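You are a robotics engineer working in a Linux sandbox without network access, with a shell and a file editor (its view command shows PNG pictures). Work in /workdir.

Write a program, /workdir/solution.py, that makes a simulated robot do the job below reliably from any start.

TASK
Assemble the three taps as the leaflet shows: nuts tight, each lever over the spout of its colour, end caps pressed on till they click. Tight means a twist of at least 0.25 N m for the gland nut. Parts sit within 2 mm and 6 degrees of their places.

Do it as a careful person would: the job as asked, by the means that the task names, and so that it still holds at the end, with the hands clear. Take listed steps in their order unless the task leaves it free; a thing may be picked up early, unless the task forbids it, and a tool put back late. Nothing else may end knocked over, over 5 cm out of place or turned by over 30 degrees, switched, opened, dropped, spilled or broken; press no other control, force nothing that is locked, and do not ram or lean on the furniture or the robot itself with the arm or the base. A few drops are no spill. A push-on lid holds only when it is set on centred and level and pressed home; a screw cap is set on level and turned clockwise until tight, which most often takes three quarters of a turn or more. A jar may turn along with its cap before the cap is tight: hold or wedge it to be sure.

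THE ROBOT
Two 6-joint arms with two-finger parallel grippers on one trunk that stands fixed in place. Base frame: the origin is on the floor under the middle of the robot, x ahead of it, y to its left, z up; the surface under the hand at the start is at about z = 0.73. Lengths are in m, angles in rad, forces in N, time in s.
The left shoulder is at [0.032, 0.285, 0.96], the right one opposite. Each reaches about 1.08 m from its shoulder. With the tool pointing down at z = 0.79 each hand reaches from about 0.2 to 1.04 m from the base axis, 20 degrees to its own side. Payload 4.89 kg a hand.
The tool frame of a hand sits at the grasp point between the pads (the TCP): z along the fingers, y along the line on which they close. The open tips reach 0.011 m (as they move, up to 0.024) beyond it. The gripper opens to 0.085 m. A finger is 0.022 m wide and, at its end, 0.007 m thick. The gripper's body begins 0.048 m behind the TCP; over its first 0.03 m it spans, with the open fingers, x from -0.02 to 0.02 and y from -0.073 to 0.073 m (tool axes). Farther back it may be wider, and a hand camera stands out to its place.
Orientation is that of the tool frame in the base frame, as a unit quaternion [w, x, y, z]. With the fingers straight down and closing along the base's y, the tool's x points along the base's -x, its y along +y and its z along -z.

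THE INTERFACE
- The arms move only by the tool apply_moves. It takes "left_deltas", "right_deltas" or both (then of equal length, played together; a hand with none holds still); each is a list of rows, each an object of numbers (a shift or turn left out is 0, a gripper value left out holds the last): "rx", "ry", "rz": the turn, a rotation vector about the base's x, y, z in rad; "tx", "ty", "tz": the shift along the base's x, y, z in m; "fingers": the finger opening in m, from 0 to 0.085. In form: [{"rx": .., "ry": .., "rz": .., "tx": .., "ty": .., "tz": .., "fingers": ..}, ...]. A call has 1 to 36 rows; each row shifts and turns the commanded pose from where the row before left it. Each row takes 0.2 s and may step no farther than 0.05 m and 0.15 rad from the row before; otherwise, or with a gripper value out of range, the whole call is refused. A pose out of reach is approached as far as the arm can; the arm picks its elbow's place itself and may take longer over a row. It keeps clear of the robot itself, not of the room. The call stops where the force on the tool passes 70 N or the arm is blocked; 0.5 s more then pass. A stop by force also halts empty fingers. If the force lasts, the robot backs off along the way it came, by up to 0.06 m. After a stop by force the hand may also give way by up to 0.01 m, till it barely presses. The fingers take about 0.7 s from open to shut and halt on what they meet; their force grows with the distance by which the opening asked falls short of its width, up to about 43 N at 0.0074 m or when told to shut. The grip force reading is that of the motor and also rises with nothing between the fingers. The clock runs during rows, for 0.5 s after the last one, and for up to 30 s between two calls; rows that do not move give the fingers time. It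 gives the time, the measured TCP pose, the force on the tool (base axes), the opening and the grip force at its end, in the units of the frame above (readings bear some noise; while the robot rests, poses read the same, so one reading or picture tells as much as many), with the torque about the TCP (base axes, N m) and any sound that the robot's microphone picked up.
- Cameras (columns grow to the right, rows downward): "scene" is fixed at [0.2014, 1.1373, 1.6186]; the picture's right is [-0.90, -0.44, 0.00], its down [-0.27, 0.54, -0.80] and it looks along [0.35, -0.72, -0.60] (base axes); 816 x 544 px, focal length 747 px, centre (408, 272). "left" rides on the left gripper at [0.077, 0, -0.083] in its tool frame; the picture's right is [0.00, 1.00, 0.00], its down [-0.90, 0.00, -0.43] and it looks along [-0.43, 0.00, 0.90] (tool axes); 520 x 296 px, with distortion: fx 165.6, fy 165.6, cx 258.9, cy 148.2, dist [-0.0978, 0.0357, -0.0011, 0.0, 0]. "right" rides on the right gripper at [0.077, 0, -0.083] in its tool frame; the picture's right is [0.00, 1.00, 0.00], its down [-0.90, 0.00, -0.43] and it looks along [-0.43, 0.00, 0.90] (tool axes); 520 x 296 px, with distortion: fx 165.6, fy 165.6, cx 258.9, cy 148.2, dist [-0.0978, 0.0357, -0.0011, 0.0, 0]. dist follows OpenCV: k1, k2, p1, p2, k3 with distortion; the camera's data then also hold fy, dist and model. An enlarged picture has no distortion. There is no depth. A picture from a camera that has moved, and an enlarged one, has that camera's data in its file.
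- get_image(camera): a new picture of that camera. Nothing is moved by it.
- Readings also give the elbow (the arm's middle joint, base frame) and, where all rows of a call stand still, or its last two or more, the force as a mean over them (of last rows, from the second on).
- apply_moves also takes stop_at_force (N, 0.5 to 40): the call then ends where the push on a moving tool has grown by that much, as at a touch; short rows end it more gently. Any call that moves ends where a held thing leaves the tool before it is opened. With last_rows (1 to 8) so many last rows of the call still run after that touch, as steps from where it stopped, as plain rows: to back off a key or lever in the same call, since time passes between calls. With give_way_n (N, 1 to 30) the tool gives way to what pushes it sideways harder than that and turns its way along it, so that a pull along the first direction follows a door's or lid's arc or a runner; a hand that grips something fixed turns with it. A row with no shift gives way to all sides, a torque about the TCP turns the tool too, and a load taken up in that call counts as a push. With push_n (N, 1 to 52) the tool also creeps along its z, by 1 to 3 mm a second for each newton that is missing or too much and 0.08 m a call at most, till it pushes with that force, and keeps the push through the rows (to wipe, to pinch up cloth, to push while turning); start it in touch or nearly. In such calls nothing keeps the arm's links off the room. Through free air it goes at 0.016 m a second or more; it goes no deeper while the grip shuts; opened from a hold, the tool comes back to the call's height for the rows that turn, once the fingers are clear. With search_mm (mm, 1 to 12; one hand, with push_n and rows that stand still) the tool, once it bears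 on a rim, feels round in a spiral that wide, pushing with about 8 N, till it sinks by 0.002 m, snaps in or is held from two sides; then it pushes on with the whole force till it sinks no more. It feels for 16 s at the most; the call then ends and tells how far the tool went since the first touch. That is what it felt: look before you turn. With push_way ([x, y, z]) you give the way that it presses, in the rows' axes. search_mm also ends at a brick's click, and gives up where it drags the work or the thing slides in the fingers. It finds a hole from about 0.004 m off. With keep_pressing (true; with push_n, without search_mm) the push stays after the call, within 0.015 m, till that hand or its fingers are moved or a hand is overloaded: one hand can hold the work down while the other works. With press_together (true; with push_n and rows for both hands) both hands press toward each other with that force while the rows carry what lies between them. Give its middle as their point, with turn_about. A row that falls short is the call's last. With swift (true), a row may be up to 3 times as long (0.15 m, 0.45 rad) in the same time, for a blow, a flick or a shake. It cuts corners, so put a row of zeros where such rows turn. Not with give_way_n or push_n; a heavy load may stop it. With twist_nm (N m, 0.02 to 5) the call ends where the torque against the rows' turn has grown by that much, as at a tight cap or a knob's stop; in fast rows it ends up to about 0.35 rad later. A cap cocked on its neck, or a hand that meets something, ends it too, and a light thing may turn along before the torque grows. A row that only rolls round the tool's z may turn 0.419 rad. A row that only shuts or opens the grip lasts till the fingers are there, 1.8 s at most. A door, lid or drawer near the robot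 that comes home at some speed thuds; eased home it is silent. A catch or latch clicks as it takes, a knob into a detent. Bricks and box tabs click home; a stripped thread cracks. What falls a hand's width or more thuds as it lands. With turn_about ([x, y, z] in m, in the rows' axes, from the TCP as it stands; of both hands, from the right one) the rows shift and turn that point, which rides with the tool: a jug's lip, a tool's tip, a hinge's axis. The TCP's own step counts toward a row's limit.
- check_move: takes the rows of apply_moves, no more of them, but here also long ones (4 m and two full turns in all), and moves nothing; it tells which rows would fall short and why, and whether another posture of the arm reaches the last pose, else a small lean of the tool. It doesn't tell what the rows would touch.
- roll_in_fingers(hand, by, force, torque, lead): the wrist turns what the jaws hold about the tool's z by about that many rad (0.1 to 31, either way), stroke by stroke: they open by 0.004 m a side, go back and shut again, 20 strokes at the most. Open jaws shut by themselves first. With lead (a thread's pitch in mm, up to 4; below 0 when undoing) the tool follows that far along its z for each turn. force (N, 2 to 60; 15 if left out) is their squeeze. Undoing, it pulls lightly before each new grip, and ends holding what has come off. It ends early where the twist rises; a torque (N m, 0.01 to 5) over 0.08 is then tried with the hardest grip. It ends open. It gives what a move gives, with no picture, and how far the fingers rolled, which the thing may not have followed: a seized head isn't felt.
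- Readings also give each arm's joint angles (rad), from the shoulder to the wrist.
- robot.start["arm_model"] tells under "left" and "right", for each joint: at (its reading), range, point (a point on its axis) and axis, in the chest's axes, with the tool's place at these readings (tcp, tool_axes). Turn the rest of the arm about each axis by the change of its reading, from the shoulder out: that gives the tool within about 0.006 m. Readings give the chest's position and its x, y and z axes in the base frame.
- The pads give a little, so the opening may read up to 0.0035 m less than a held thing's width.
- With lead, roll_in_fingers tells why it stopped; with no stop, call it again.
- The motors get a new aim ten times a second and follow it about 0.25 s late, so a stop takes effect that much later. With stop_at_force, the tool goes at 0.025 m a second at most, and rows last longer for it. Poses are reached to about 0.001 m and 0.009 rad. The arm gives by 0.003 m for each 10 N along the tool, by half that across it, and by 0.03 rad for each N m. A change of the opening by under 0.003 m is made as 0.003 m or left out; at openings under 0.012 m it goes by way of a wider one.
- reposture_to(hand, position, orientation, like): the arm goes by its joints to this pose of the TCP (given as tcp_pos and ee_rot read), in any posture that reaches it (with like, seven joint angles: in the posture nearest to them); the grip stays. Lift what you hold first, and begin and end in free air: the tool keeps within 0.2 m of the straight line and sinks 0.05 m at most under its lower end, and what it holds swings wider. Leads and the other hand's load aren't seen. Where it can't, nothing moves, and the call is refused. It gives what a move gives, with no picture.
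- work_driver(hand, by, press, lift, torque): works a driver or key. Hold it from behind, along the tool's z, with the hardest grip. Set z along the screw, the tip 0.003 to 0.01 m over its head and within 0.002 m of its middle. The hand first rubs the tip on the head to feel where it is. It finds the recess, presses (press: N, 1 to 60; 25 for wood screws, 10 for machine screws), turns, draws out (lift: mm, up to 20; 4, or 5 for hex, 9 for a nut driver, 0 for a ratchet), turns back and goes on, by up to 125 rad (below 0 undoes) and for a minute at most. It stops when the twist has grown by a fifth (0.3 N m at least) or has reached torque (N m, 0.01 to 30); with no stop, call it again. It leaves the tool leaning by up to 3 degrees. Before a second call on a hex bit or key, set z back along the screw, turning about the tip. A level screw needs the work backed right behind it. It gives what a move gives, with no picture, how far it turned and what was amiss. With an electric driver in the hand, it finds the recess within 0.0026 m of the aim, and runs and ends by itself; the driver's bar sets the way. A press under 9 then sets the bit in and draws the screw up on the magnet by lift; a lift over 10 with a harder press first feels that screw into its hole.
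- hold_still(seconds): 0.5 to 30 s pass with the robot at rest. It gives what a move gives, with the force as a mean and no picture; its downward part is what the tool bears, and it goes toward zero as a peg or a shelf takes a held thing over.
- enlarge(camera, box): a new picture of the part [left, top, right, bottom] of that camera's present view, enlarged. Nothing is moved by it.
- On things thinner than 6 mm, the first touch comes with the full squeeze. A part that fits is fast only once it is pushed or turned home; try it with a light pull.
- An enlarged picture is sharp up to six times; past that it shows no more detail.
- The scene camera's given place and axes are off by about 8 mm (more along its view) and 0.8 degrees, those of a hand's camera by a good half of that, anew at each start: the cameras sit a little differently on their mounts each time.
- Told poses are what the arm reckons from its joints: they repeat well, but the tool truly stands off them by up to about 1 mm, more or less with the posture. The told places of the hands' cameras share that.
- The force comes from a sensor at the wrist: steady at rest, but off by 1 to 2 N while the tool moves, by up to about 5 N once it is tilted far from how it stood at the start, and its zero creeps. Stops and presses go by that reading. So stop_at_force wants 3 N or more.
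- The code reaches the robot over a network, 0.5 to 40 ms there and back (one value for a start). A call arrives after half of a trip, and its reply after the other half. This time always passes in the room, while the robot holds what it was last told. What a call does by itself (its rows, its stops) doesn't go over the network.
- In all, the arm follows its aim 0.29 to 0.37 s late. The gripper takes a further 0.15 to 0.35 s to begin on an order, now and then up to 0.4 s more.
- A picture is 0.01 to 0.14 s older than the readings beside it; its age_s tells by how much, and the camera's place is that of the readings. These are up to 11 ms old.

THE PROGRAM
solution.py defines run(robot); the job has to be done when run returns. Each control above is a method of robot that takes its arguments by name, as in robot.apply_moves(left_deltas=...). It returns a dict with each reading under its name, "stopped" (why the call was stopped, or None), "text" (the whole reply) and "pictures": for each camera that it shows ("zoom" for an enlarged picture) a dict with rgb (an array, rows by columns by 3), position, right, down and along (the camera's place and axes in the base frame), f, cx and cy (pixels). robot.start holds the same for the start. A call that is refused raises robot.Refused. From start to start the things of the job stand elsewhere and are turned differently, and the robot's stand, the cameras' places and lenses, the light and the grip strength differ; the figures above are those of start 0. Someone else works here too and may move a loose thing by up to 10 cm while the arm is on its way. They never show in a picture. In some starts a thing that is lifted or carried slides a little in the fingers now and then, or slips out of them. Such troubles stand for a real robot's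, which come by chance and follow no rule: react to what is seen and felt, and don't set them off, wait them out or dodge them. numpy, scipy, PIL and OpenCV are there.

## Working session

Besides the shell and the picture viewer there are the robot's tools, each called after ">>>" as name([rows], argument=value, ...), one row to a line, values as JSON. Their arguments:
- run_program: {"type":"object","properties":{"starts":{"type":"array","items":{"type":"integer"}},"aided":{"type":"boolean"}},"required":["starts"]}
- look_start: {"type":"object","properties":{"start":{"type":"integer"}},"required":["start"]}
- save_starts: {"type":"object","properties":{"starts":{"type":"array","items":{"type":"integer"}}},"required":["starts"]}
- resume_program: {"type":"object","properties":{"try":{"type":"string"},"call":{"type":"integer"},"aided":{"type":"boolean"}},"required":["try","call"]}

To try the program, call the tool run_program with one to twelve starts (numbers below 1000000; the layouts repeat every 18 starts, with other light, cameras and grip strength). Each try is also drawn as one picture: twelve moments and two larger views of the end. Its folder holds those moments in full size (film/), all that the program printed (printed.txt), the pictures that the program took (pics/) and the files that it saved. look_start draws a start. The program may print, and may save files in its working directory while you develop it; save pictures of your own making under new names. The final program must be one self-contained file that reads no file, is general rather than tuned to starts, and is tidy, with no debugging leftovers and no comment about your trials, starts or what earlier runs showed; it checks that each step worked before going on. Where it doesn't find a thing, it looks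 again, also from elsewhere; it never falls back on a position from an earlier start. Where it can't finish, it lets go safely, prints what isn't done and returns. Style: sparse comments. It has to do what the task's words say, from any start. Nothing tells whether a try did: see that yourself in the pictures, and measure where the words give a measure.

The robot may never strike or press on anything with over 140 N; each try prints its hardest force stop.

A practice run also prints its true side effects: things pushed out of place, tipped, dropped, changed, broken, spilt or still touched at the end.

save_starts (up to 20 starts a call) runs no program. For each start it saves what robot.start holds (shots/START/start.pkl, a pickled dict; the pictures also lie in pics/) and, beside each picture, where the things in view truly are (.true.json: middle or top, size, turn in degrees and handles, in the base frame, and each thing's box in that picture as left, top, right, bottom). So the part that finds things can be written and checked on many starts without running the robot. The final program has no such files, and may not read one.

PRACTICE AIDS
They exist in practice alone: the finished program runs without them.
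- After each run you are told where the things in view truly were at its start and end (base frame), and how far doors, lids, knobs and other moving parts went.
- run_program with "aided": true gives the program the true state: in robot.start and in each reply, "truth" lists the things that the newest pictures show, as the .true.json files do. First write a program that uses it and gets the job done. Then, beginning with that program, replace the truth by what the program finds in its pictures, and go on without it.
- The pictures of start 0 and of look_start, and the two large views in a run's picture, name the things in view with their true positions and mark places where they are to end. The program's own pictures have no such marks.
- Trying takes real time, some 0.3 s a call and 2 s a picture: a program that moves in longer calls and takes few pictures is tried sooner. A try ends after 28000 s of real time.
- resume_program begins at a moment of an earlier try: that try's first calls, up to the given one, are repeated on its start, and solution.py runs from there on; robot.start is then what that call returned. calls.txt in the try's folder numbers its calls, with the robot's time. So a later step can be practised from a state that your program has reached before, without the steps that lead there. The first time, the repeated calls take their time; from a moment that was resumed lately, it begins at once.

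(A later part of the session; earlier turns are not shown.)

>>> run_program(starts=[300,301,302,303,304,305,306,307,308,309,310,311])

```text
start 300: the program ran to its end; ended at 1435 s after 621 calls; force stops 0; side effects: none; picture: runs/043_start300/film.png
truly, at the start (base frame, m): tap bar middle [0.72, 0.165, 0.782], turned -90.0 degrees; tap cartridge middle [0.818, 0.264, 0.774], turned 130.0 degrees; sealing ring middle [0.829, 0.36, 0.742], turned -105.0 degrees; chrome collar middle [0.854, 0.088, 0.743], turned 156.0 degrees; white lever middle [0.709, -0.139, 0.745], turned -74.0 degrees; tap cartridge middle [0.954, 0.507, 0.742], turned 101.0 degrees; sealing ring middle [0.706, 0.4, 0.742], turned -127.0 degrees; chrome collar middle [0.713, -0.299, 0.742], turned 82.0 degrees; orange lever middle [0.635, -0.227, 0.745], turned -167.0 degrees; tap cartridge middle [0.793, 0.472, 0.774], turned 67.0 degrees; sealing ring middle [0.871, 0.306, 0.742], turned -31.0 degrees; chrome collar middle [0.837, -0.279, 0.743], turned 162.0 degrees; blue lever middle [0.848, 0.005, 0.745], turned -58.0 degrees; gland nut middle [0.57, 0.358, 0.748], turned -162.0 degrees; end cap middle [0.623, -0.006, 0.743], turned 75.0 degrees; gland nut middle [0.567, 0.291, 0.748], turned 179.0 degrees
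truly, at the end (base frame, m): tap bar middle [0.72, 0.165, 0.782], turned -90.0 degrees; tap cartridge middle [0.735, 0.165, 0.836], turned 94.0 degrees; sealing ring middle [0.736, 0.165, 0.83], turned -122.0 degrees; chrome collar middle [0.734, 0.26, 0.843], turned -158.0 degrees; white lever middle [0.716, 0.26, 0.857], turned -87.0 degrees; sealing ring middle [0.735, 0.26, 0.83], turned -114.0 degrees; chrome collar middle [0.735, 0.071, 0.843], turned 43.0 degrees; orange lever middle [0.716, 0.164, 0.857], turned -87.0 degrees; sealing ring middle [0.736, 0.07, 0.83], turned -63.0 degrees; chrome collar middle [0.735, 0.166, 0.843], turned -167.0 degrees; blue lever middle [0.716, 0.07, 0.857], turned -88.0 degrees; gland nut middle [0.735, 0.26, 0.828], turned -176.0 degrees; end cap middle [0.735, 0.26, 0.87], turned 147.0 degrees; gland nut middle [0.735, 0.165, 0.828], turned 110.0 degrees; end cap middle [0.735, 0.165, 0.87], turned -109.0 degrees; gland nut middle [0.735, 0.07, 0.828], turned -152.0 degrees

start 301: the program ran to its end; ended at 2065 s after 1009 calls; force stops 0; side effects: none; picture: runs/043_start301/film.png
truly, at the start (base frame, m): tap bar middle [0.759, 0.239, 0.782], turned -96.0 degrees; tap cartridge middle [0.852, 0.449, 0.774], turned -120.0 degrees; sealing ring middle [0.742, 0.452, 0.742], turned 57.0 degrees; chrome collar middle [0.857, 0.021, 0.743], turned -134.0 degrees; white lever middle [0.729, -0.053, 0.745], turned 48.0 degrees; tap cartridge middle [0.727, 0.525, 0.774], turned 19.0 degrees; sealing ring middle [0.864, 0.524, 0.742], turned -90.0 degrees; chrome collar middle [0.836, -0.095, 0.743], turned 162.0 degrees; orange lever middle [0.847, -0.204, 0.745], turned 175.0 degrees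; tap cartridge middle [0.715, 0.589, 0.774], turned 31.0 degrees; sealing ring middle [0.686, 0.688, 0.742], turned -60.0 degrees; chrome collar middle [0.703, -0.195, 0.743], turned -14.0 degrees; blue lever middle [0.701, 0.025, 0.745], turned -90.0 degrees; gland nut middle [0.509, 0.259, 0.744], turned -96.0 degrees; end cap middle [0.619, 0.077, 0.743], turned 39.0 degrees; gland nut middle [0.545, 0.386, 0.748], turned -60.0 degrees
truly, at the end (base frame, m): tap bar middle [0.759, 0.239, 0.782], turned -96.0 degrees; tap cartridge middle [0.764, 0.143, 0.836], turned -92.0 degrees; sealing ring middle [0.775, 0.238, 0.83], turned 49.0 degrees; chrome collar middle [0.784, 0.332, 0.843], turned -110.0 degrees; white lever middle [0.765, 0.334, 0.857], turned -95.0 degrees; tap cartridge middle [0.785, 0.333, 0.836], turned 85.0 degrees; sealing ring middle [0.763, 0.142, 0.83], turned -82.0 degrees; chrome collar middle [0.836, -0.095, 0.743], turned 162.0 degrees; orange lever middle [0.755, 0.24, 0.857], turned -95.0 degrees; tap cartridge middle [0.774, 0.238, 0.836], turned 85.0 degrees; sealing ring middle [0.785, 0.332, 0.83], turned -100.0 degrees; chrome collar middle [0.774, 0.238, 0.843], turned 24.0 degrees; blue lever middle [0.701, 0.025, 0.745], turned -90.0 degrees; gland nut middle [0.784, 0.332, 0.828], turned -162.0 degrees; end cap middle [0.785, 0.333, 0.87], turned 63.0 degrees; gland nut middle [0.774, 0.238, 0.828], turned -120.0 degrees
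Tap 3: no further gland nut is to be seen.
Not done on tap 3: gland nut, collar, lever, end cap.

start 302: the program ran to its end; ended at 1570 s after 681 calls; force stops 0; side effects: none; picture: runs/043_start302/film.png
truly, at the start (base frame, m): tap bar middle [0.779, 0.196, 0.782], turned -89.0 degrees; tap cartridge middle [0.699, 0.388, 0.774], turned 170.0 degrees; sealing ring middle [0.872, 0.348, 0.742], turned 7.0 degrees; chrome collar middle [0.901, 0.208, 0.743], turned 11.0 degrees; white lever middle [0.758, -0.099, 0.745], turned -89.0 degrees; tap cartridge middle [0.893, 0.418, 0.774], turned 86.0 degrees; sealing ring middle [0.82, 0.48, 0.742], turned -151.0 degrees; chrome collar middle [0.94, -0.147, 0.743], turned 82.0 degrees; orange lever middle [0.718, -0.215, 0.745], turned 157.0 degrees; tap cartridge middle [0.928, 0.514, 0.774], turned 149.0 degrees; sealing ring middle [0.73, 0.472, 0.742], turned -37.0 degrees; chrome collar middle [0.801, -0.199, 0.743], turned -122.0 degrees; blue lever middle [0.757, -0.02, 0.745], turned -89.0 degrees; gland nut middle [0.682, 0.195, 0.748], turned 3.0 degrees; end cap middle [0.672, -0.004, 0.743], turned -103.0 degrees; gland nut middle [0.618, 0.66, 0.747], turned 99.0 degrees
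truly, at the end (base frame, m): tap bar middle [0.778, 0.196, 0.782], turned -89.0 degrees; tap cartridge middle [0.792, 0.291, 0.836], turned 91.0 degrees; sealing ring middle [0.795, 0.1, 0.83], turned -28.0 degrees; chrome collar middle [0.792, 0.291, 0.843], turned 41.0 degrees; white lever middle [0.773, 0.29, 0.857], turned -89.0 degrees; sealing ring middle [0.793, 0.195, 0.83], turned 165.0 degrees; chrome collar middle [0.794, 0.1, 0.843], turned 138.0 degrees; orange lever middle [0.774, 0.194, 0.857], turned -85.0 degrees; tap cartridge middle [0.795, 0.1, 0.836], turned 92.0 degrees; sealing ring middle [0.793, 0.291, 0.83], turned -58.0 degrees; chrome collar middle [0.793, 0.195, 0.843], turned -96.0 degrees; blue lever middle [0.775, 0.099, 0.857], turned -88.0 degrees; gland nut middle [0.792, 0.291, 0.828], turned -40.0 degrees; end cap middle [0.792, 0.291, 0.87], turned -57.0 degrees; gland nut middle [0.794, 0.101, 0.828], turned -84.0 degrees; end cap middle [0.793, 0.195, 0.87], turned -74.0 degrees

start 303: the program ran to its end; ended at 2154 s after 953 calls; force stops 0; side effects: none; picture: runs/043_start303/film.png
truly, at the start (base frame, m): tap bar middle [0.672, 0.238, 0.782], turned 165.0 degrees; tap cartridge middle [0.775, 0.486, 0.774], turned -1.0 degrees; sealing ring middle [0.686, 0.418, 0.742], turned 167.0 degrees; chrome collar middle [0.82, 0.084, 0.743], turned 83.0 degrees; white lever middle [0.729, -0.08, 0.745], turned -86.0 degrees; tap cartridge middle [0.842, 0.631, 0.774], turned 65.0 degrees; sealing ring middle [0.77, 0.692, 0.742], turned -109.0 degrees; chrome collar middle [0.767, -0.169, 0.742], turned 71.0 degrees; orange lever middle [0.638, -0.127, 0.745], turned 63.0 degrees; tap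 cartridge middle [0.847, 0.714, 0.774], turned 132.0 degrees; sealing ring middle [0.72, 0.76, 0.741], turned -124.0 degrees; chrome collar middle [0.841, -0.077, 0.743], turned 99.0 degrees; blue lever middle [0.72, 0.088, 0.745], turned -35.0 degrees; gland nut middle [0.606, 0.577, 0.748], turned 15.0 degrees; end cap middle [0.619, 0.113, 0.743], turned 166.0 degrees; gland nut middle [0.633, 0.652, 0.748], turned 69.0 degrees
truly, at the end (base frame, m): tap bar middle [0.672, 0.238, 0.782], turned 165.0 degrees; tap cartridge middle [0.76, 0.2, 0.836], turned -13.0 degrees; sealing ring middle [0.76, 0.2, 0.83], turned 155.0 degrees; chrome collar middle [0.76, 0.2, 0.843], turned 99.0 degrees; white lever middle [0.764, 0.219, 0.857], turned 166.0 degrees; tap cartridge middle [0.669, 0.223, 0.836], turned -13.0 degrees; sealing ring middle [0.668, 0.223, 0.83], turned -159.0 degrees; chrome collar middle [0.577, 0.247, 0.843], turned 25.0 degrees; orange lever middle [0.673, 0.242, 0.857], turned 167.0 degrees; tap cartridge middle [0.576, 0.247, 0.836], turned 166.0 degrees; sealing ring middle [0.576, 0.247, 0.83], turned 161.0 degrees; chrome collar middle [0.668, 0.223, 0.844], turned 115.0 degrees; blue lever middle [0.581, 0.266, 0.856], turned 166.0 degrees; gland nut middle [0.668, 0.224, 0.828], turned -20.0 degrees; end cap middle [0.448, 0.043, 0.739], turned -122.0 degrees; gland nut middle [0.576, 0.248, 0.828], turned -27.0 degrees
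Tap 3: the end cap is not where it was.
Not done on tap 3: end cap.

start 304: the program ran to its end; ended at 1581 s after 679 calls; force stops 0; side effects: none; picture: runs/043_start304/film.png
truly, at the start (base frame, m): tap bar middle [0.823, 0.192, 0.782], turned -91.0 degrees; tap cartridge middle [0.951, 0.185, 0.774], turned -34.0 degrees; sealing ring middle [0.848, 0.398, 0.742], turned -149.0 degrees; chrome collar middle [0.746, -0.021, 0.743], turned -92.0 degrees; white lever middle [0.82, -0.112, 0.745], turned -66.0 degrees; tap cartridge middle [0.949, 0.481, 0.774], turned -129.0 degrees; sealing ring middle [0.863, 0.617, 0.742], turned 102.0 degrees; chrome collar middle [0.919, -0.127, 0.743], turned 3.0 degrees; orange lever middle [0.836, -0.249, 0.745], turned -151.0 degrees; tap cartridge middle [0.93, 0.586, 0.774], turned -57.0 degrees; sealing ring middle [0.745, 0.542, 0.742], turned -67.0 degrees; chrome collar middle [0.919, -0.218, 0.743], turned -113.0 degrees; blue lever middle [0.94, 0.037, 0.745], turned 94.0 degrees; gland nut middle [0.694, 0.177, 0.748], turned -156.0 degrees; end cap middle [0.688, -0.02, 0.743], turned -91.0 degrees; gland nut middle [0.672, 0.576, 0.748], turned -6.0 degrees
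truly, at the end (base frame, m): tap bar middle [0.823, 0.192, 0.782], turned -91.0 degrees; tap cartridge middle [0.836, 0.097, 0.836], turned -89.0 degrees; chrome collar middle [0.839, 0.286, 0.843], turned -63.0 degrees; white lever middle [0.82, 0.286, 0.857], turned -89.0 degrees; sealing ring middle [0.836, 0.096, 0.83], turned 53.0 degrees; chrome collar middle [0.837, 0.192, 0.843], turned 30.0 degrees; orange lever middle [0.818, 0.192, 0.857], turned -89.0 degrees; tap cartridge middle [0.84, 0.287, 0.836], turned -89.0 degrees; sealing ring middle [0.84, 0.287, 0.83], turned -87.0 degrees; chrome collar middle [0.835, 0.097, 0.843], turned -104.0 degrees; blue lever middle [0.816, 0.097, 0.857], turned -89.0 degrees; gland nut middle [0.836, 0.097, 0.828], turned 131.0 degrees; end cap middle [0.84, 0.287, 0.87], turned -59.0 degrees; gland nut middle [0.838, 0.192, 0.828], turned -109.0 degrees; end cap middle [0.838, 0.192, 0.87], turned -77.0 degrees; gland nut middle [0.84, 0.287, 0.828], turned -113.0 degrees

start 305: the program ran to its end; ended at 1456 s after 631 calls; force stops 0; side effects: none; picture: runs/043_start305/film.png
truly, at the start (base frame, m): tap bar middle [0.799, 0.192, 0.782], turned -95.0 degrees; tap cartridge middle [0.907, 0.219, 0.774], turned -139.0 degrees; sealing ring middle [0.913, 0.281, 0.742], turned 23.0 degrees; chrome collar middle [0.914, 0.092, 0.743], turned -67.0 degrees; white lever middle [0.756, -0.085, 0.745], turned -49.0 degrees; tap cartridge middle [0.826, 0.651, 0.774], turned 44.0 degrees; sealing ring middle [0.773, 0.422, 0.742], turned -92.0 degrees; chrome collar middle [0.768, -0.273, 0.742], turned 12.0 degrees; orange lever middle [0.884, -0.238, 0.745], turned -49.0 degrees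; tap cartridge middle [0.862, 0.584, 0.774], turned -122.0 degrees; sealing ring middle [0.965, 0.352, 0.742], turned 13.0 degrees; chrome collar middle [0.91, -0.119, 0.743], turned -91.0 degrees; blue lever middle [0.758, -0.02, 0.745], turned -95.0 degrees; gland nut middle [0.683, 0.383, 0.748], turned 14.0 degrees; end cap middle [0.683, 0.062, 0.743], turned -13.0 degrees; gland nut middle [0.618, 0.442, 0.747], turned -79.0 degrees
truly, at the end (base frame, m): tap bar middle [0.799, 0.192, 0.782], turned -95.0 degrees; tap cartridge middle [0.806, 0.096, 0.836], turned -92.0 degrees; sealing ring middle [0.815, 0.191, 0.83], turned 63.0 degrees; chrome collar middle [0.821, 0.286, 0.843], turned -27.0 degrees; white lever middle [0.803, 0.287, 0.857], turned -97.0 degrees; tap cartridge middle [0.822, 0.285, 0.836], turned 83.0 degrees; sealing ring middle [0.821, 0.285, 0.83], turned -100.0 degrees; chrome collar middle [0.806, 0.095, 0.843], turned -28.0 degrees; orange lever middle [0.795, 0.191, 0.857], turned -91.0 degrees; tap cartridge middle [0.814, 0.19, 0.836], turned -91.0 degrees; sealing ring middle [0.807, 0.095, 0.83], turned -7.0 degrees; chrome collar middle [0.814, 0.191, 0.843], turned -44.0 degrees; blue lever middle [0.787, 0.097, 0.857], turned -93.0 degrees; gland nut middle [0.814, 0.191, 0.828], turned -28.0 degrees; end cap middle [0.822, 0.285, 0.87], turned -3.0 degrees; gland nut middle [0.822, 0.286, 0.828], turned -139.0 degrees

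start 306: the program ran to its end; ended at 1442 s after 617 calls; force stops 0; side effects: none; picture: runs/043_start306/film.png
truly, at the start (base frame, m): tap bar middle [0.739, 0.136, 0.782], turned -70.0 degrees; tap cartridge middle [0.778, 0.352, 0.774], turned 159.0 degrees; sealing ring middle [0.889, 0.269, 0.742], turned 49.0 degrees; chrome collar middle [0.75, -0.073, 0.743], turned -93.0 degrees; white lever middle [0.715, -0.173, 0.745], turned -80.0 degrees; tap cartridge middle [0.932, 0.405, 0.774], turned -155.0 degrees; sealing ring middle [0.807, 0.575, 0.742], turned 37.0 degrees; chrome collar middle [0.892, -0.141, 0.743], turned -53.0 degrees; orange lever middle [0.704, -0.25, 0.745], turned 27.0 degrees; tap cartridge middle [0.853, 0.484, 0.774], turned 80.0 degrees; sealing ring middle [0.728, 0.555, 0.742], turned 85.0 degrees; chrome collar middle [0.887, -0.33, 0.743], turned -47.0 degrees; blue lever middle [0.908, -0.032, 0.745], turned 3.0 degrees; gland nut middle [0.594, 0.383, 0.748], turned -46.0 degrees; end cap middle [0.645, -0.079, 0.743], turned -91.0 degrees; gland nut middle [0.661, 0.475, 0.748], turned -104.0 degrees
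truly, at the end (base frame, m): tap bar middle [0.739, 0.135, 0.782], turned -70.0 degrees; sealing ring middle [0.786, 0.052, 0.83], turned 19.0 degrees; chrome collar middle [0.721, 0.229, 0.844], turned -58.0 degrees; white lever middle [0.702, 0.222, 0.857], turned -70.0 degrees; sealing ring middle [0.754, 0.14, 0.83], turned 8.0 degrees; chrome collar middle [0.754, 0.139, 0.843], turned -10.0 degrees; orange lever middle [0.736, 0.133, 0.857], turned -68.0 degrees; tap cartridge middle [0.754, 0.14, 0.836], turned 112.0 degrees; sealing ring middle [0.72, 0.229, 0.83], turned 50.0 degrees; chrome collar middle [0.786, 0.051, 0.844], turned -100.0 degrees; blue lever middle [0.767, 0.045, 0.857], turned -70.0 degrees; gland nut middle [0.721, 0.23, 0.828], turned -47.0 degrees; end cap middle [0.721, 0.229, 0.87], turned -56.0 degrees; gland nut middle [0.753, 0.14, 0.828], turned 179.0 degrees; end cap middle [0.754, 0.14, 0.87], turned 27.0 degrees; gland nut middle [0.786, 0.051, 0.828], turned -89.0 degrees

start 307: the program ran to its end; ended at 1439 s after 624 calls; force stops 0; side effects: none; picture: runs/043_start307/film.png
truly, at the start (base frame, m): tap bar middle [0.808, 0.14, 0.782], turned -91.0 degrees; tap cartridge middle [0.92, 0.173, 0.774], turned -162.0 degrees; sealing ring middle [0.788, 0.355, 0.742], turned -91.0 degrees; chrome collar middle [0.922, 0.104, 0.743], turned -108.0 degrees; white lever middle [0.768, -0.141, 0.745], turned -16.0 degrees; tap cartridge middle [0.936, 0.546, 0.774], turned 54.0 degrees; sealing ring middle [0.76, 0.49, 0.742], turned -167.0 degrees; chrome collar middle [0.946, -0.3, 0.743], turned 156.0 degrees; orange lever middle [0.814, -0.286, 0.745], turned -48.0 degrees; tap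 cartridge middle [0.855, 0.492, 0.774], turned -167.0 degrees; sealing ring middle [0.962, 0.446, 0.742], turned -140.0 degrees; chrome collar middle [0.858, -0.082, 0.743], turned 106.0 degrees; blue lever middle [0.78, -0.074, 0.745], turned -91.0 degrees; gland nut middle [0.648, 0.308, 0.748], turned -116.0 degrees; end cap middle [0.67, -0.051, 0.743], turned 13.0 degrees; gland nut middle [0.696, 0.228, 0.748], turned -92.0 degrees
truly, at the end (base frame, m): tap bar middle [0.809, 0.14, 0.782], turned -91.0 degrees; tap cartridge middle [0.822, 0.045, 0.836], turned -91.0 degrees; sealing ring middle [0.824, 0.139, 0.83], turned -110.0 degrees; chrome collar middle [0.825, 0.234, 0.844], turned 9.0 degrees; white lever middle [0.807, 0.235, 0.857], turned -93.0 degrees; tap cartridge middle [0.824, 0.139, 0.836], turned 91.0 degrees; sealing ring middle [0.826, 0.234, 0.83], turned 173.0 degrees; chrome collar middle [0.822, 0.044, 0.844], turned -167.0 degrees; orange lever middle [0.804, 0.138, 0.857], turned -89.0 degrees; tap cartridge middle [0.826, 0.234, 0.836], turned 87.0 degrees; chrome collar middle [0.824, 0.139, 0.843], turned 158.0 degrees; blue lever middle [0.802, 0.045, 0.857], turned -91.0 degrees; gland nut middle [0.824, 0.14, 0.828], turned 171.0 degrees; end cap middle [0.826, 0.234, 0.87], turned 54.0 degrees; gland nut middle [0.822, 0.045, 0.828], turned -163.0 degrees; end cap middle [0.824, 0.139, 0.87], turned -77.0 degrees

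start 308: the program ran to its end; ended at 1283 s after 556 calls; force stops 0; side effects: none; picture: runs/043_start308/film.png
truly, at the start (base frame, m): tap bar middle [0.64, 0.301, 0.782], turned 92.0 degrees; tap cartridge middle [0.773, 0.455, 0.774], turned 67.0 degrees; sealing ring middle [0.702, 0.556, 0.742], turned 28.0 degrees; chrome collar middle [0.81, 0.131, 0.743], turned 177.0 degrees; white lever middle [0.718, 0.013, 0.745], turned -46.0 degrees; tap cartridge middle [0.785, 0.798, 0.774], turned -66.0 degrees; sealing ring middle [0.734, 0.785, 0.742], turned 151.0 degrees; chrome collar middle [0.828, -0.089, 0.743], turned -21.0 degrees; orange lever middle [0.682, -0.086, 0.745], turned 21.0 degrees; tap cartridge middle [0.707, 0.712, 0.774], turned -113.0 degrees; sealing ring middle [0.649, 0.591, 0.742], turned 59.0 degrees; chrome collar middle [0.608, -0.041, 0.743], turned -88.0 degrees; blue lever middle [0.803, 0.373, 0.745], turned 11.0 degrees; gland nut middle [0.537, 0.799, 0.748], turned -123.0 degrees; end cap middle [0.481, 0.396, 0.743], turned -136.0 degrees; gland nut middle [0.501, 0.533, 0.748], turned 122.0 degrees
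truly, at the end (base frame, m): tap bar middle [0.64, 0.301, 0.782], turned 92.0 degrees; tap cartridge middle [0.625, 0.3, 0.836], turned 91.0 degrees; sealing ring middle [0.625, 0.3, 0.83], turned 6.0 degrees; chrome collar middle [0.625, 0.3, 0.843], turned -166.0 degrees; white lever middle [0.648, 0.206, 0.857], turned 93.0 degrees; tap cartridge middle [0.622, 0.396, 0.836], turned -88.0 degrees; sealing ring middle [0.622, 0.395, 0.83], turned 117.0 degrees; chrome collar middle [0.621, 0.395, 0.843], turned 9.0 degrees; orange lever middle [0.645, 0.301, 0.857], turned 91.0 degrees; tap cartridge middle [0.629, 0.205, 0.836], turned -88.0 degrees; sealing ring middle [0.63, 0.205, 0.83], turned 10.0 degrees; chrome collar middle [0.629, 0.206, 0.843], turned -71.0 degrees; blue lever middle [0.641, 0.396, 0.856], turned 92.0 degrees; gland nut middle [0.622, 0.395, 0.828], turned 158.0 degrees; end cap middle [0.629, 0.205, 0.87], turned -163.0 degrees; gland nut middle [0.629, 0.205, 0.828], turned 31.0 degrees

start 309: the program ran to its end; ended at 1647 s after 731 calls; force stops 0; side effects: none; picture: runs/043_start309/film.png
truly, at the start (base frame, m): tap bar middle [0.725, 0.19, 0.782], turned -90.0 degrees; tap cartridge middle [0.846, 0.389, 0.774], turned -114.0 degrees; sealing ring middle [0.852, 0.295, 0.742], turned -88.0 degrees; chrome collar middle [0.827, -0.006, 0.743], turned -14.0 degrees; white lever middle [0.701, -0.105, 0.745], turned -90.0 degrees; tap cartridge middle [0.84, 0.456, 0.774], turned -147.0 degrees; sealing ring middle [0.749, 0.412, 0.742], turned -20.0 degrees; chrome collar middle [0.717, -0.269, 0.743], turned 1.0 degrees; orange lever middle [0.741, -0.198, 0.745], turned -30.0 degrees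; tap cartridge middle [0.784, 0.727, 0.742], turned -15.0 degrees; sealing ring middle [0.687, 0.589, 0.742], turned -147.0 degrees; chrome collar middle [0.808, -0.263, 0.743], turned 140.0 degrees; blue lever middle [0.851, 0.184, 0.745], turned 124.0 degrees; gland nut middle [0.506, 0.085, 0.74], turned -142.0 degrees; end cap middle [0.628, 0.007, 0.743], turned 93.0 degrees; gland nut middle [0.512, 0.31, 0.745], turned 16.0 degrees
truly, at the end (base frame, m): tap bar middle [0.725, 0.19, 0.782], turned -90.0 degrees; tap cartridge middle [0.74, 0.19, 0.836], turned -88.0 degrees; sealing ring middle [0.74, 0.094, 0.83], turned -90.0 degrees; chrome collar middle [0.74, 0.285, 0.843], turned 1.0 degrees; white lever middle [0.721, 0.285, 0.857], turned -91.0 degrees; sealing ring middle [0.74, 0.189, 0.83], turned -3.0 degrees; chrome collar middle [0.74, 0.19, 0.843], turned 30.0 degrees; orange lever middle [0.721, 0.189, 0.857], turned -88.0 degrees; tap cartridge middle [0.74, 0.094, 0.836], turned -86.0 degrees; sealing ring middle [0.74, 0.285, 0.83], turned -165.0 degrees; chrome collar middle [0.739, 0.095, 0.844], turned 173.0 degrees; blue lever middle [0.721, 0.093, 0.857], turned -86.0 degrees; gland nut middle [0.74, 0.19, 0.828], turned -179.0 degrees; end cap middle [0.74, 0.285, 0.87], turned 136.0 degrees; gland nut middle [0.74, 0.095, 0.828], turned 31.0 degrees; end cap middle [0.74, 0.19, 0.87], turned -65.0 degrees

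start 310: the program ran to its end; ended at 1442 s after 652 calls; force stops 0; side effects: none; picture: runs/043_start310/film.png
truly, at the start (base frame, m): tap bar middle [0.725, 0.245, 0.782], turned -89.0 degrees; tap cartridge middle [0.82, 0.45, 0.774], turned -86.0 degrees; sealing ring middle [0.739, 0.454, 0.742], turned 122.0 degrees; chrome collar middle [0.846, 0.037, 0.743], turned -175.0 degrees; white lever middle [0.726, -0.049, 0.745], turned -92.0 degrees; tap cartridge middle [0.871, 0.56, 0.774], turned -9.0 degrees; sealing ring middle [0.655, 0.634, 0.742], turned -37.0 degrees; chrome collar middle [0.876, -0.135, 0.743], turned 87.0 degrees; orange lever middle [0.733, -0.219, 0.744], turned -102.0 degrees; tap cartridge middle [0.872, 0.467, 0.774], turned -168.0 degrees; sealing ring middle [0.792, 0.573, 0.742], turned 43.0 degrees; chrome collar middle [0.75, -0.111, 0.743], turned 37.0 degrees; blue lever middle [0.681, 0.034, 0.745], turned -88.0 degrees; gland nut middle [0.517, 0.357, 0.746], turned 31.0 degrees; end cap middle [0.601, 0.027, 0.743], turned -89.0 degrees; gland nut middle [0.589, 0.399, 0.748], turned 140.0 degrees
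truly, at the end (base frame, m): tap bar middle [0.725, 0.245, 0.782], turned -89.0 degrees; tap cartridge middle [0.738, 0.34, 0.836], turned -88.0 degrees; sealing ring middle [0.74, 0.246, 0.83], turned 173.0 degrees; chrome collar middle [0.74, 0.246, 0.844], turned 172.0 degrees; white lever middle [0.719, 0.34, 0.857], turned -88.0 degrees; sealing ring middle [0.739, 0.34, 0.83], turned -58.0 degrees; chrome collar middle [0.743, 0.151, 0.843], turned 98.0 degrees; orange lever middle [0.721, 0.245, 0.857], turned -87.0 degrees; tap cartridge middle [0.74, 0.246, 0.836], turned 92.0 degrees; sealing ring middle [0.743, 0.15, 0.83], turned -4.0 degrees; chrome collar middle [0.737, 0.34, 0.843], turned 83.0 degrees; blue lever middle [0.724, 0.151, 0.856], turned -90.0 degrees; gland nut middle [0.74, 0.245, 0.828], turned 18.0 degrees; end cap middle [0.738, 0.34, 0.87], turned -55.0 degrees; gland nut middle [0.738, 0.34, 0.828], turned 94.0 degrees; end cap middle [0.74, 0.246, 0.87], turned -72.0 degrees

start 311: the program ran to its end; ended at 2158 s after 905 calls; force stops 0; side effects: none; picture: runs/043_start311/film.png
truly, at the start (base frame, m): tap bar middle [0.825, 0.14, 0.782], turned -90.0 degrees; tap cartridge middle [0.807, 0.339, 0.774], turned 59.0 degrees; sealing ring middle [0.945, 0.124, 0.742], turned -66.0 degrees; chrome collar middle [0.938, -0.043, 0.743], turned -128.0 degrees; white lever middle [0.844, -0.157, 0.745], turned -5.0 degrees; tap cartridge middle [0.892, 0.477, 0.774], turned -86.0 degrees; sealing ring middle [0.914, 0.593, 0.742], turned -20.0 degrees; chrome collar middle [0.896, -0.323, 0.743], turned -152.0 degrees; orange lever middle [0.783, -0.226, 0.745], turned 167.0 degrees; tap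 cartridge middle [0.748, 0.494, 0.774], turned -91.0 degrees; sealing ring middle [0.908, 0.534, 0.742], turned 166.0 degrees; chrome collar middle [0.973, -0.176, 0.743], turned -25.0 degrees; blue lever middle [0.876, -0.077, 0.745], turned 9.0 degrees; gland nut middle [0.711, 0.305, 0.748], turned 119.0 degrees; end cap middle [0.695, -0.075, 0.743], turned -90.0 degrees; gland nut middle [0.638, 0.352, 0.748], turned 63.0 degrees
truly, at the end (base frame, m): tap bar middle [0.825, 0.14, 0.782], turned -90.0 degrees; tap cartridge middle [0.84, 0.14, 0.836], turned 90.0 degrees; chrome collar middle [0.84, 0.234, 0.843], turned -90.0 degrees; white lever middle [0.82, 0.235, 0.857], turned -91.0 degrees; sealing ring middle [0.841, 0.14, 0.83], turned -63.0 degrees; chrome collar middle [0.841, 0.044, 0.843], turned 171.0 degrees; orange lever middle [0.821, 0.139, 0.857], turned -90.0 degrees; tap cartridge middle [0.84, 0.235, 0.836], turned -91.0 degrees; sealing ring middle [0.84, 0.235, 0.83], turned 159.0 degrees; chrome collar middle [0.84, 0.139, 0.843], turned 11.0 degrees; blue lever middle [0.821, 0.045, 0.857], turned -91.0 degrees; gland nut middle [0.84, 0.045, 0.828], turned 40.0 degrees; end cap middle [0.84, 0.235, 0.87], turned -45.0 degrees; gland nut middle [0.84, 0.14, 0.828], turned -21.0 degrees; end cap middle [0.84, 0.14, 0.87], turned -75.0 degrees; gland nut middle [0.84, 0.235, 0.828], turned -97.0 degrees
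```

```bash
cd /workdir; grep -n -E "MOUNT|TROUBLE|SURVEY|SEARCH|parts:|gland nut \[|unloaded|thud|FAIL" runs/043_start301/trace.txt | cut -c1-220 | head -120
```

```text
1:     0 SURVEY 0
5:    93 parts: 6 mat [703.8 238. ] [350.6 920.9] leaflet [-310.  160.]
13:   150 parts: 22 mat [703.9 240.9] [349.9 917.5] leaflet [-310.  160.]
21:   150      gland nut [505.2 259.9 738.9] tilt0 yaw0 s1.09 w0.37 sh0.61
22:   150      gland nut [618.  660.8 746.7] tilt0 yaw0 s1.08 w0.34 sh2.07
23:   150      gland nut [543.7 386.3 747.3] tilt0 yaw0 s1.05 w0.34 sh2.75
36:   150 MOUNT cartridge 0  real 755 cpu 101
51:   225 MOUNT cartridge 1  real 809 cpu 104
66:   262 MOUNT cartridge 2  real 845 cpu 107
81:   303 MOUNT sealing ring 0  real 887 cpu 110
97:   345 MOUNT sealing ring 1  real 935 cpu 113
113:   381 MOUNT sealing ring 2  real 974 cpu 115
127:   420 MOUNT gland nut 0  real 1012 cpu 118
128:   426   measured gland nut [507.7 259.7 744. ] tilt11 yaw1 s1.02 w0.38 sh1.22 [0.89, 0.77] moved 4.6 
144:   570 MOUNT gland nut 1  real 1173 cpu 120
145:   576   measured gland nut [544.  386.7 747.4] tilt0 yaw-0 s1.04 w0.37 sh1.79 [0.9, 0.79] moved 0.5 
162:   722 MOUNT gland nut 2  real 1356 cpu 123
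163:   728   measured gland nut [617.7 660.7 748.2] tilt0 yaw0 s1.03 w0.41 sh2.17 [0.84, 0.81] moved 0.3 
170:   746     move z 915.9 F [ 0.2  0.5 -0.3] o 17.5 g 2 ['heard: thud', 'stopped in row 12 (left hand): the held thing left the tool; the commanded pose is now the measured one']
171:   746 TROUBLE Trouble('the left arm was stopped: stopped in row 12 (left hand): the held thing left the tool; the commanded pose is now the measured one') 
174:   751   unloaded [722.6 284.6 940.8]
175:   751 SEARCH [722.6 284.6 940.8] 0
176:   758 parts: 13 mat [703.9 240.9] [349.9 917.5] leaflet [-310.  160.]
177:   758      gland nut [784.7 203.6 759.5] tilt0 yaw0 s0.74 w0.46 sh1.15
190:   758 MOUNT gland nut 2  real 1408 cpu 138
191:   758 TROUBLE Missing('the gland nut cannot be taken where it lies', array([0.8, 0.2, 0.8])) 
192:   758 SEARCH [784.7 203.6 759.5] 1
193:   787 parts: 13 mat [703.9 240.9] [349.9 917.5] leaflet [-310.  160.]
194:   787      gland nut [803.5 244.7 759.5] tilt0 yaw0 s0.68 w0.36 sh1.12
195:   787      gland nut [784.7 203.6 759.5] tilt0 yaw0 s0.64 w0.46 sh1.15
207:   787 MOUNT gland nut 2  real 1485 cpu 166
208:   787 TROUBLE Missing('the gland nut cannot be taken where it lies', array([0.8, 0.2, 0.8])) 
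209:   787 SEARCH [803.5 244.7 759.5] 2
210:   825 parts: 15 mat [703.9 240.9] [349.9 917.5] leaflet [-310.  160.]
211:   825      gland nut [784.7 203.6 759.5] tilt0 yaw0 s0.64 w0.46 sh1.15
212:   825      gland nut [803.5 244.7 759.5] tilt0 yaw0 s0.58 w0.36 sh1.12
226:   825 MOUNT gland nut 2  real 1549 cpu 200
227:   825 TROUBLE Missing('the gland nut cannot be taken where it lies', array([0.8, 0.2, 0.8])) 
228:   859   seated FAIL 2 off [ 1.9  1.  -4.1] rot [ 0.3 -0.  -0. ] s0.29 through -9.00
229:   859 SURVEY 1
230:   921 parts: 14 mat [703.9 241. ] [351.8 919.4] leaflet [-300.  170.]
231:   921      gland nut [803.5 244.7 759.5] tilt0 yaw0 s0.58 w0.36 sh1.12
245:   921 MOUNT gland nut 2  real 1943 cpu 338
246:   921 TROUBLE Missing('the gland nut cannot be taken where it lies', array([0.8, 0.2, 0.8])) 
247:   921 SEARCH [803.5 244.7 759.5] 4
248:   961 parts: 14 mat [703.9 241. ] [351.8 919.4] leaflet [-300.  170.]
249:   961      gland nut [813.7 345.1 759.3] tilt0 yaw0 s0.62 w0.44 sh1.07
263:   961 MOUNT gland nut 2  real 2027 cpu 365
264:   961 TROUBLE Missing('the gland nut cannot be taken where it lies', array([0.8, 0.3, 0.8])) 
265:   961 SEARCH [813.7 345.1 759.3] 5
266:   996 parts: 14 mat [703.9 241. ] [351.8 919.4] leaflet [-300.  170.]
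281:   996 MOUNT gland nut 2  real 2103 cpu 391
282:   996 TROUBLE Missing('no further gland nut is to be seen') 
283:  1019   seated FAIL 2 off [ 1.9  1.2 -4. ] rot [ 0.2  0.2 -0. ] s0.31 through -9.00
284:  1019 SURVEY 2
285:  1084 parts: 13 mat [703.  241.9] [350.7 920.4] leaflet [-300.  170.]
299:  1084 MOUNT gland nut 2  real 2425 cpu 513
300:  1084 TROUBLE Missing('no further gland nut is to be seen') 
301:  1121   seated FAIL 2 off [ 4.2 -0.5  0.8] rot [ 0.8  2.2 -0. ] s0.31 through -9.00
302:  1121 SURVEY 3
303:  1186 parts: 15 mat [703.8 241.4] [352.6 919.5] leaflet [-300.  170.]
319:  1186 MOUNT gland nut 2  real 2650 cpu 604
320:  1186 TROUBLE Missing('no further gland nut is to be seen') 
321:  1223   seated FAIL 2 off [ 4.4 -0.3  0.5] rot [ 0.5  1.9 -0. ] s0.29 through -9.00
322:  1223 SURVEY 4
323:  1288 parts: 14 mat [702.6 240.9] [351.3 919.4] leaflet [-300.  170.]
338:  1288 MOUNT gland nut 2  real 2897 cpu 723
339:  1288 TROUBLE Missing('no further gland nut is to be seen') 
340:  1325   seated FAIL 2 off [ 2.1  1.5 -4.8] rot [ 0.3  0.  -0. ] s0.32 through -9.00
341:  1325 SURVEY 5
342:  1390 parts: 15 mat [702.9 242. ] [350.4 920.1] leaflet [-300.  170.]
358:  1390 MOUNT gland nut 2  real 3128 cpu 843
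359:  1390 TROUBLE Missing('no further gland nut is to be seen') 
360:  1426   seated FAIL 2 off [ 4.3 -0.3 -0.1] rot [0.4 2.2 0. ] s0.32 through -9.00
361:  1426 SURVEY 6
362:  1491 parts: 15 mat [702.9 241.7] [351.8 919.9] leaflet [-300.  170.]
378:  1491 MOUNT gland nut 2  real 3310 cpu 936
379:  1491 TROUBLE Missing('no further gland nut is to be seen') 
380:  1528   seated FAIL 2 off [ 4.3 -0.5  0.6] rot [0.9 2.3 0. ] s0.30 through -9.00
381:  1528 SURVEY 7
382:  1592 parts: 16 mat [703.4 241.6] [351.8 919.6] leaflet [-300.  170.]
399:  1592 MOUNT gland nut 2  real 3509 cpu 1055
400:  1592 TROUBLE Missing('no further gland nut is to be seen') 
401:  1629   seated FAIL 2 off [ 4.4 -0.5  2. ] rot [ 0.5  1.7 -0. ] s0.31 through -9.00
402:  1629 SURVEY 8
403:  1694 parts: 15 mat [703.2 241.5] [350.5 919.9] leaflet [-300.  170.]
419:  1694 MOUNT gland nut 2  real 3759 cpu 1184
420:  1694 MOUNT collar 0  real 3759 cpu 1184
434:  1762 MOUNT collar 1  real 3818 cpu 1187
448:  1799 MOUNT lever 0  real 3863 cpu 1190
462:  1839 MOUNT lever 1  real 3909 cpu 1193
486:  1929 MOUNT end cap 0  real 3991 cpu 1202
502:  1967 MOUNT end cap 1  real 4042 cpu 1204
510:  1988     move z 915.4 F [ 0.6  0.5 -0.1] o 0.0 g 30 ['heard: thud', 'stopped in row 8 (left hand): the held thing left the tool; the commanded pose is now the measured one']
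511:  1988 TROUBLE Trouble('the left arm was stopped: stopped in row 8 (left hand): the held thing left the tool; the commanded pose is now the measured one') 
514:  1992   unloaded [676.4  81.5 941.6]
515:  1992 SEARCH [676.4  81.5 941.6] 0
516:  2000 parts: 12 mat [703.2 241.5] [350.5 919.9] leaflet [-300.  170.]
517:  2000      gland nut [677.2 132.8 750.6] tilt2 yaw-180 s0.82 w0.52 sh0.85
518:  2000      gland nut [804.8 284.3 759.6] tilt0 yaw0 s0.62 w0.49 sh1.33
529:  2000 MOUNT end cap 1  real 4101 cpu 1227
```

View /workdir/runs/043_start301/film.png

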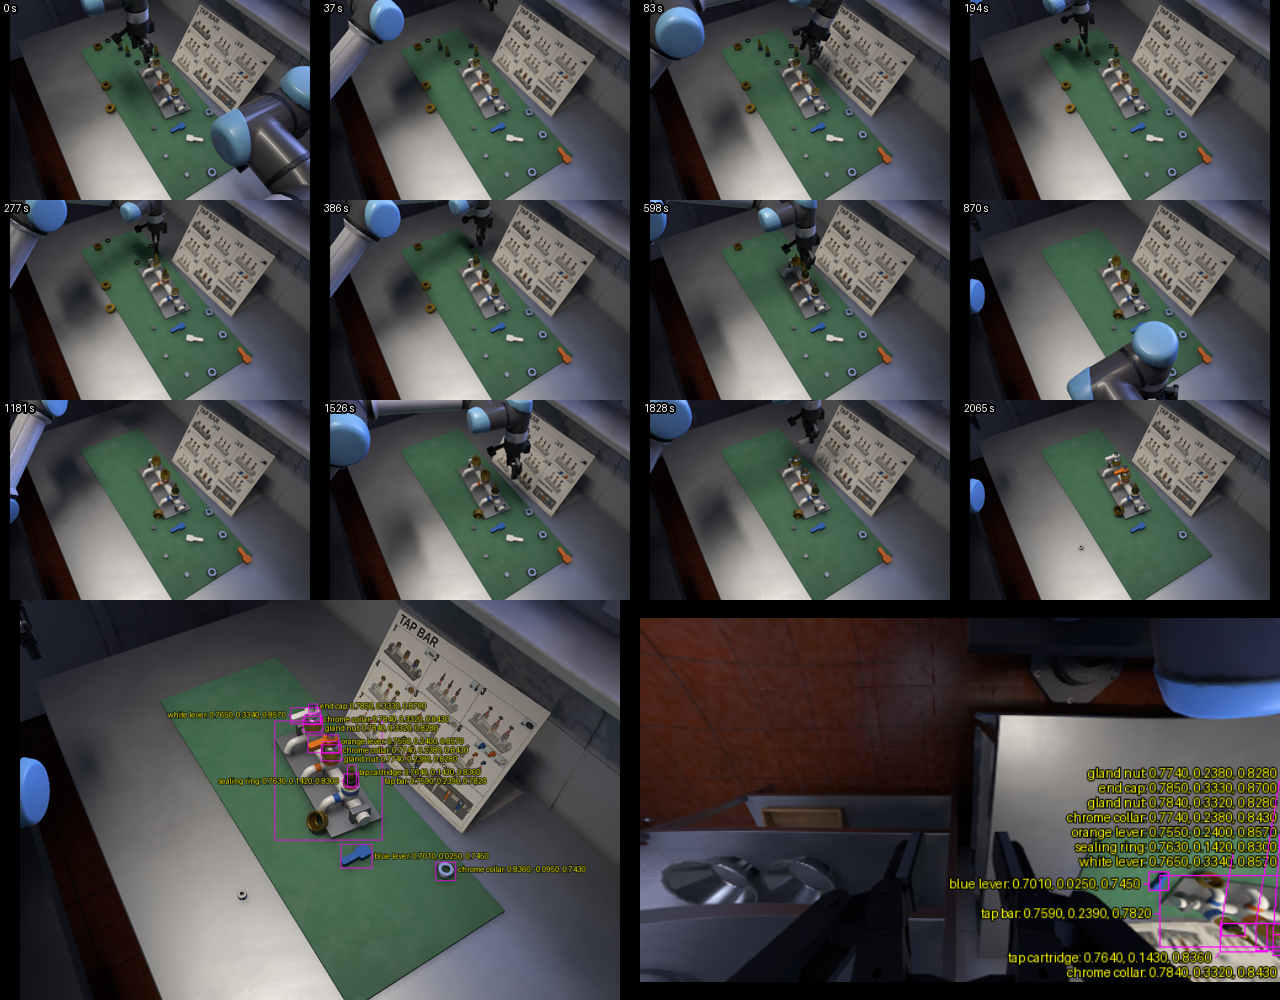

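```bash
cd /workdir && grep -n -A400 "MOUNT end cap 2" runs/043_start303/trace.txt | grep -E "MOUNT|TROUBLE|SURVEY|SEARCH|end cap|unloaded|thud|FAIL|pick|set down|held|fingers" | cut -c1-200 | head -90
```

```text
407:  1393 MOUNT end cap 2  real 2244 cpu 208
408-  1404   measured end cap [445.2  42.7 727.1] tilt16 yaw-178 s0.28 w-0.23 sh0.41 [0.17, 0.33] moved 8.0 FAIL
409-  1404 TROUBLE Missing('the end cap is not where it was', array([0.5, 0. , 0.7])) 
410-  1404 SEARCH [450.8  47.2 735.5] 0
412-  1412      end cap [788.5 176.9 755.1] tilt0 yaw-0 s0.69 w-0.12 sh0.67
413-  1412      end cap [526.8 234.8 754.5] tilt0 yaw-180 s0.64 w-0.13 sh0.41
414:  1412 MOUNT end cap 2  real 2313 cpu 223
415-  1449   measured end cap [525.9 240.2 747. ] tilt4 yaw180 s0.46 w-0.11 sh0.52 [0.39, 0.45] moved 5.2 FAIL
416-  1449 TROUBLE Missing('the end cap is not where it was', array([0.5, 0.2, 0.8])) 
417-  1449 SEARCH [526.8 234.8 754.5] 1
419-  1468      end cap [788.5 176.9 755.1] tilt0 yaw-0 s0.69 w-0.12 sh0.67
420-  1468      end cap [726.8 190.3 755.2] tilt0 yaw0 s0.68 w-0.13 sh1.35
421:  1468 MOUNT end cap 2  real 2424 cpu 247
422-  1468 TROUBLE Missing('the end cap cannot be taken where it lies', array([0.8, 0.2, 0.8])) 
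423-  1468 SEARCH [788.5 176.9 755.1] 2
425-  1498      end cap [802.4 164.2 754.6] tilt0 yaw180 s0.68 w-0.13 sh1.79
426:  1498 MOUNT end cap 2  real 2485 cpu 266
427-  1528   measured end cap [807.9 169.8 746.4] tilt12 yaw-179 s0.40 w-0.07 sh0.70 [0.36, 0.36] moved 8.4 FAIL
428-  1528 TROUBLE Missing('the end cap is not where it was', array([0.8, 0.2, 0.8])) 
429-  1544   seated FAIL 2 off [ 0.5  2.2 -0.3] rot [-0.8  0.2 -0. ] s0.18 through -9.00
430-  1544 SURVEY 1
432-  1606      end cap [446.1  42.7 737.1] tilt0 yaw180 s0.72 w-0.06 sh0.56
433-  1606      end cap [ 854.6 1070.   739.6] tilt90 yaw0 s0.63 w-0.11 sh2.67
434-  1606      end cap [775.2 290.1 742.9] tilt0 yaw-0 s0.61 w0.03 sh1.73
435-  1606      end cap [637.9 248.6 756.8] tilt179 yaw-0 s0.60 w-0.33 sh0.49
436:  1606 MOUNT end cap 2  real 2671 cpu 314
437-  1644   measured end cap [447.8  42.4 736.9] tilt18 yaw-180 s0.26 w-0.17 sh1.05 [0.19, 0.29] moved 3.3 FAIL
438-  1644 TROUBLE Missing('the end cap is not where it was', array([0.4, 0. , 0.7])) 
439-  1644 SEARCH [446.1  42.7 737.1] 4
441-  1653      end cap [537.8 292.7 755. ] tilt0 yaw0 s0.76 w0.04 sh0.87
442-  1653      end cap [526.7 233.9 755.1] tilt0 yaw0 s0.66 w-0.14 sh0.52
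443-  1653      end cap [ 854.6 1070.   739.6] tilt90 yaw0 s0.63 w-0.11 sh2.67
444-  1653      end cap [775.2 290.1 742.9] tilt0 yaw-0 s0.61 w0.03 sh1.73
445-  1653      end cap [637.9 248.6 756.8] tilt179 yaw-0 s0.60 w-0.33 sh0.49
446:  1653 MOUNT end cap 2  real 2714 cpu 322
447-  1674   measured end cap [540.8 291.4 762.2] tilt18 yaw0 s0.06 w-0.10 sh0.82 [0.02, 0.09] moved 2.9 FAIL
448-  1674 TROUBLE Missing('the end cap is not where it was', array([0.5, 0.3, 0.8])) 
449-  1674 SEARCH [537.8 292.7 755. ] 5
451-  1684      end cap [522.6 231.6 752.3] tilt180 yaw0 s0.76 w0.06 sh1.02
452-  1684      end cap [719.3 190.5 755.2] tilt0 yaw-0 s0.66 w-0.13 sh1.50
453-  1684      end cap [ 854.6 1070.   739.6] tilt90 yaw0 s0.63 w-0.11 sh2.67
454:  1684 MOUNT end cap 2  real 2767 cpu 340
455-  1714   measured end cap [519.2 230.  754.8] tilt163 yaw-1 s0.07 w0.03 sh1.08 [0.07, 0.06] moved 2.5 FAIL
456-  1714 TROUBLE Missing('the end cap is not where it was', array([0.5, 0.2, 0.8])) 
457-  1714 SEARCH [522.6 231.6 752.3] 6
459-  1733      end cap [719.3 190.5 755.2] tilt0 yaw-0 s0.66 w-0.13 sh1.50
460-  1733      end cap [ 854.6 1070.   739.6] tilt90 yaw0 s0.63 w-0.11 sh2.67
461-  1733      end cap [602.5 295.6 755.1] tilt0 yaw-0 s0.62 w-0.33 sh1.02
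462-  1733      end cap [703.6 275.9 755.1] tilt0 yaw0 s0.61 w0.01 sh1.17
463:  1733 MOUNT end cap 2  real 2823 cpu 354
464-  1762   measured end cap [593.2 307.8 754.5] tilt22 yaw2 s0.49 w0.06 sh0.91 [0.4, 0.48] moved 13.3 FAIL
465-  1762 TROUBLE Missing('the end cap is not where it was', array([0.6, 0.3, 0.8])) 
466-  1768   seated FAIL 2 off [0.7 2.2 0.1] rot [-0.7  0.2 -0. ] s0.18 through -9.00
467-  1768 SURVEY 2
469-  1832      end cap [518.9 226.5 755.1] tilt180 yaw-180 s0.72 w0.05 sh0.99
470-  1832      end cap [ 854.6 1070.   739.6] tilt90 yaw0 s0.63 w-0.11 sh2.67
471-  1832      end cap [804.9 153.8 755.1] tilt0 yaw0 s0.63 w0.07 sh1.96
472-  1832      end cap [531.8 327.3 755.2] tilt0 yaw-0 s0.61 w0.03 sh1.50
473-  1832      end cap [703.6 275.9 755.1] tilt0 yaw0 s0.61 w0.01 sh1.17
474:  1832 MOUNT end cap 2  real 2977 cpu 411
475-  1876   measured end cap [513.3 232.8 747.8] tilt164 yaw180 s0.19 w0.05 sh1.11 [0.06, 0.31] moved 7.8 FAIL
476-  1876 TROUBLE Missing('the end cap is not where it was', array([0.5, 0.2, 0.8])) 
477-  1876 SEARCH [518.9 226.5 755.1] 8
479-  1895      end cap [ 854.6 1070.   739.6] tilt90 yaw0 s0.63 w-0.11 sh2.67
480-  1895      end cap [804.9 153.8 755.1] tilt0 yaw0 s0.63 w0.07 sh1.96
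481-  1895      end cap [628.2 280.7 755.9] tilt0 yaw180 s0.62 w-0.30 sh0.65
482-  1895      end cap [703.6 275.9 755.1] tilt0 yaw0 s0.61 w0.01 sh1.17
483:  1895 MOUNT end cap 2  real 3042 cpu 428
484-  1927   measured end cap [804.1 149.7 747.7] tilt8 yaw0 s0.25 w0.04 sh1.51 [0.2, 0.25] moved 3.8 FAIL
485-  1927 TROUBLE Missing('the end cap is not where it was', array([0.8, 0.2, 0.8])) 
486-  1927 SEARCH [804.9 153.8 755.1] 9
488-  1947      end cap [803.2 269.3 743. ] tilt0 yaw-0 s0.67 w-0.04 sh0.57
489-  1947      end cap [ 854.6 1070.   739.6] tilt90 yaw0 s0.63 w-0.11 sh2.67
490-  1947      end cap [628.2 280.7 755.9] tilt0 yaw180 s0.62 w-0.30 sh0.65
491:  1947 MOUNT end cap 2  real 3092 cpu 442
492-  1947 TROUBLE Missing('the end cap cannot be taken where it lies', array([0.8, 0.3, 0.7])) 
493-  1947 SEARCH [803.2 269.3 743. ] 10
495-  1971      end cap [ 854.6 1070.   739.6] tilt90 yaw0 s0.63 w-0.11 sh2.67
496-  1971      end cap [791.7 258.4 755.1] tilt0 yaw-0 s0.62 w0.07 sh1.01
497:  1971 MOUNT end cap 2  real 3132 cpu 460
498-  1996   measured end cap [783.7 261.  748.3] tilt14 yaw1 s0.33 w0.04 sh0.44 [0.28, 0.3] moved 9.1 FAIL
499-  1996 TROUBLE Missing('the end cap is not where it was', array([0.8, 0.3, 0.8])) 
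500-  2005   seated FAIL 2 off [ 0.6  2.2 -0.1] rot [-0.6  0.2 -0. ] s0.18 through -9.00
501-  2005 SURVEY 3
503-  2070      end cap [446.5  42.5 736.3] tilt0 yaw-180 s0.64 w-0.14 sh0.56
504-  2070      end cap [742.  167.3 754.6] tilt0 yaw180 s0.62 w-0.02 sh1.30
505-  2070      end cap [ 455.6 1164.5  739.6] tilt90 yaw0 s0.62 w-0.14 sh4.02
506-  2070      end cap [1127.6  -95.8  739.6] tilt90 yaw0 s0.61 w-0.06 sh1.25
507-  2070      end cap [ 913.9 1096.5  739.6] tilt90 yaw0 s0.61 w-0.05 sh1.46
508:  2070 MOUNT end cap 2  real 3264 cpu 508
```

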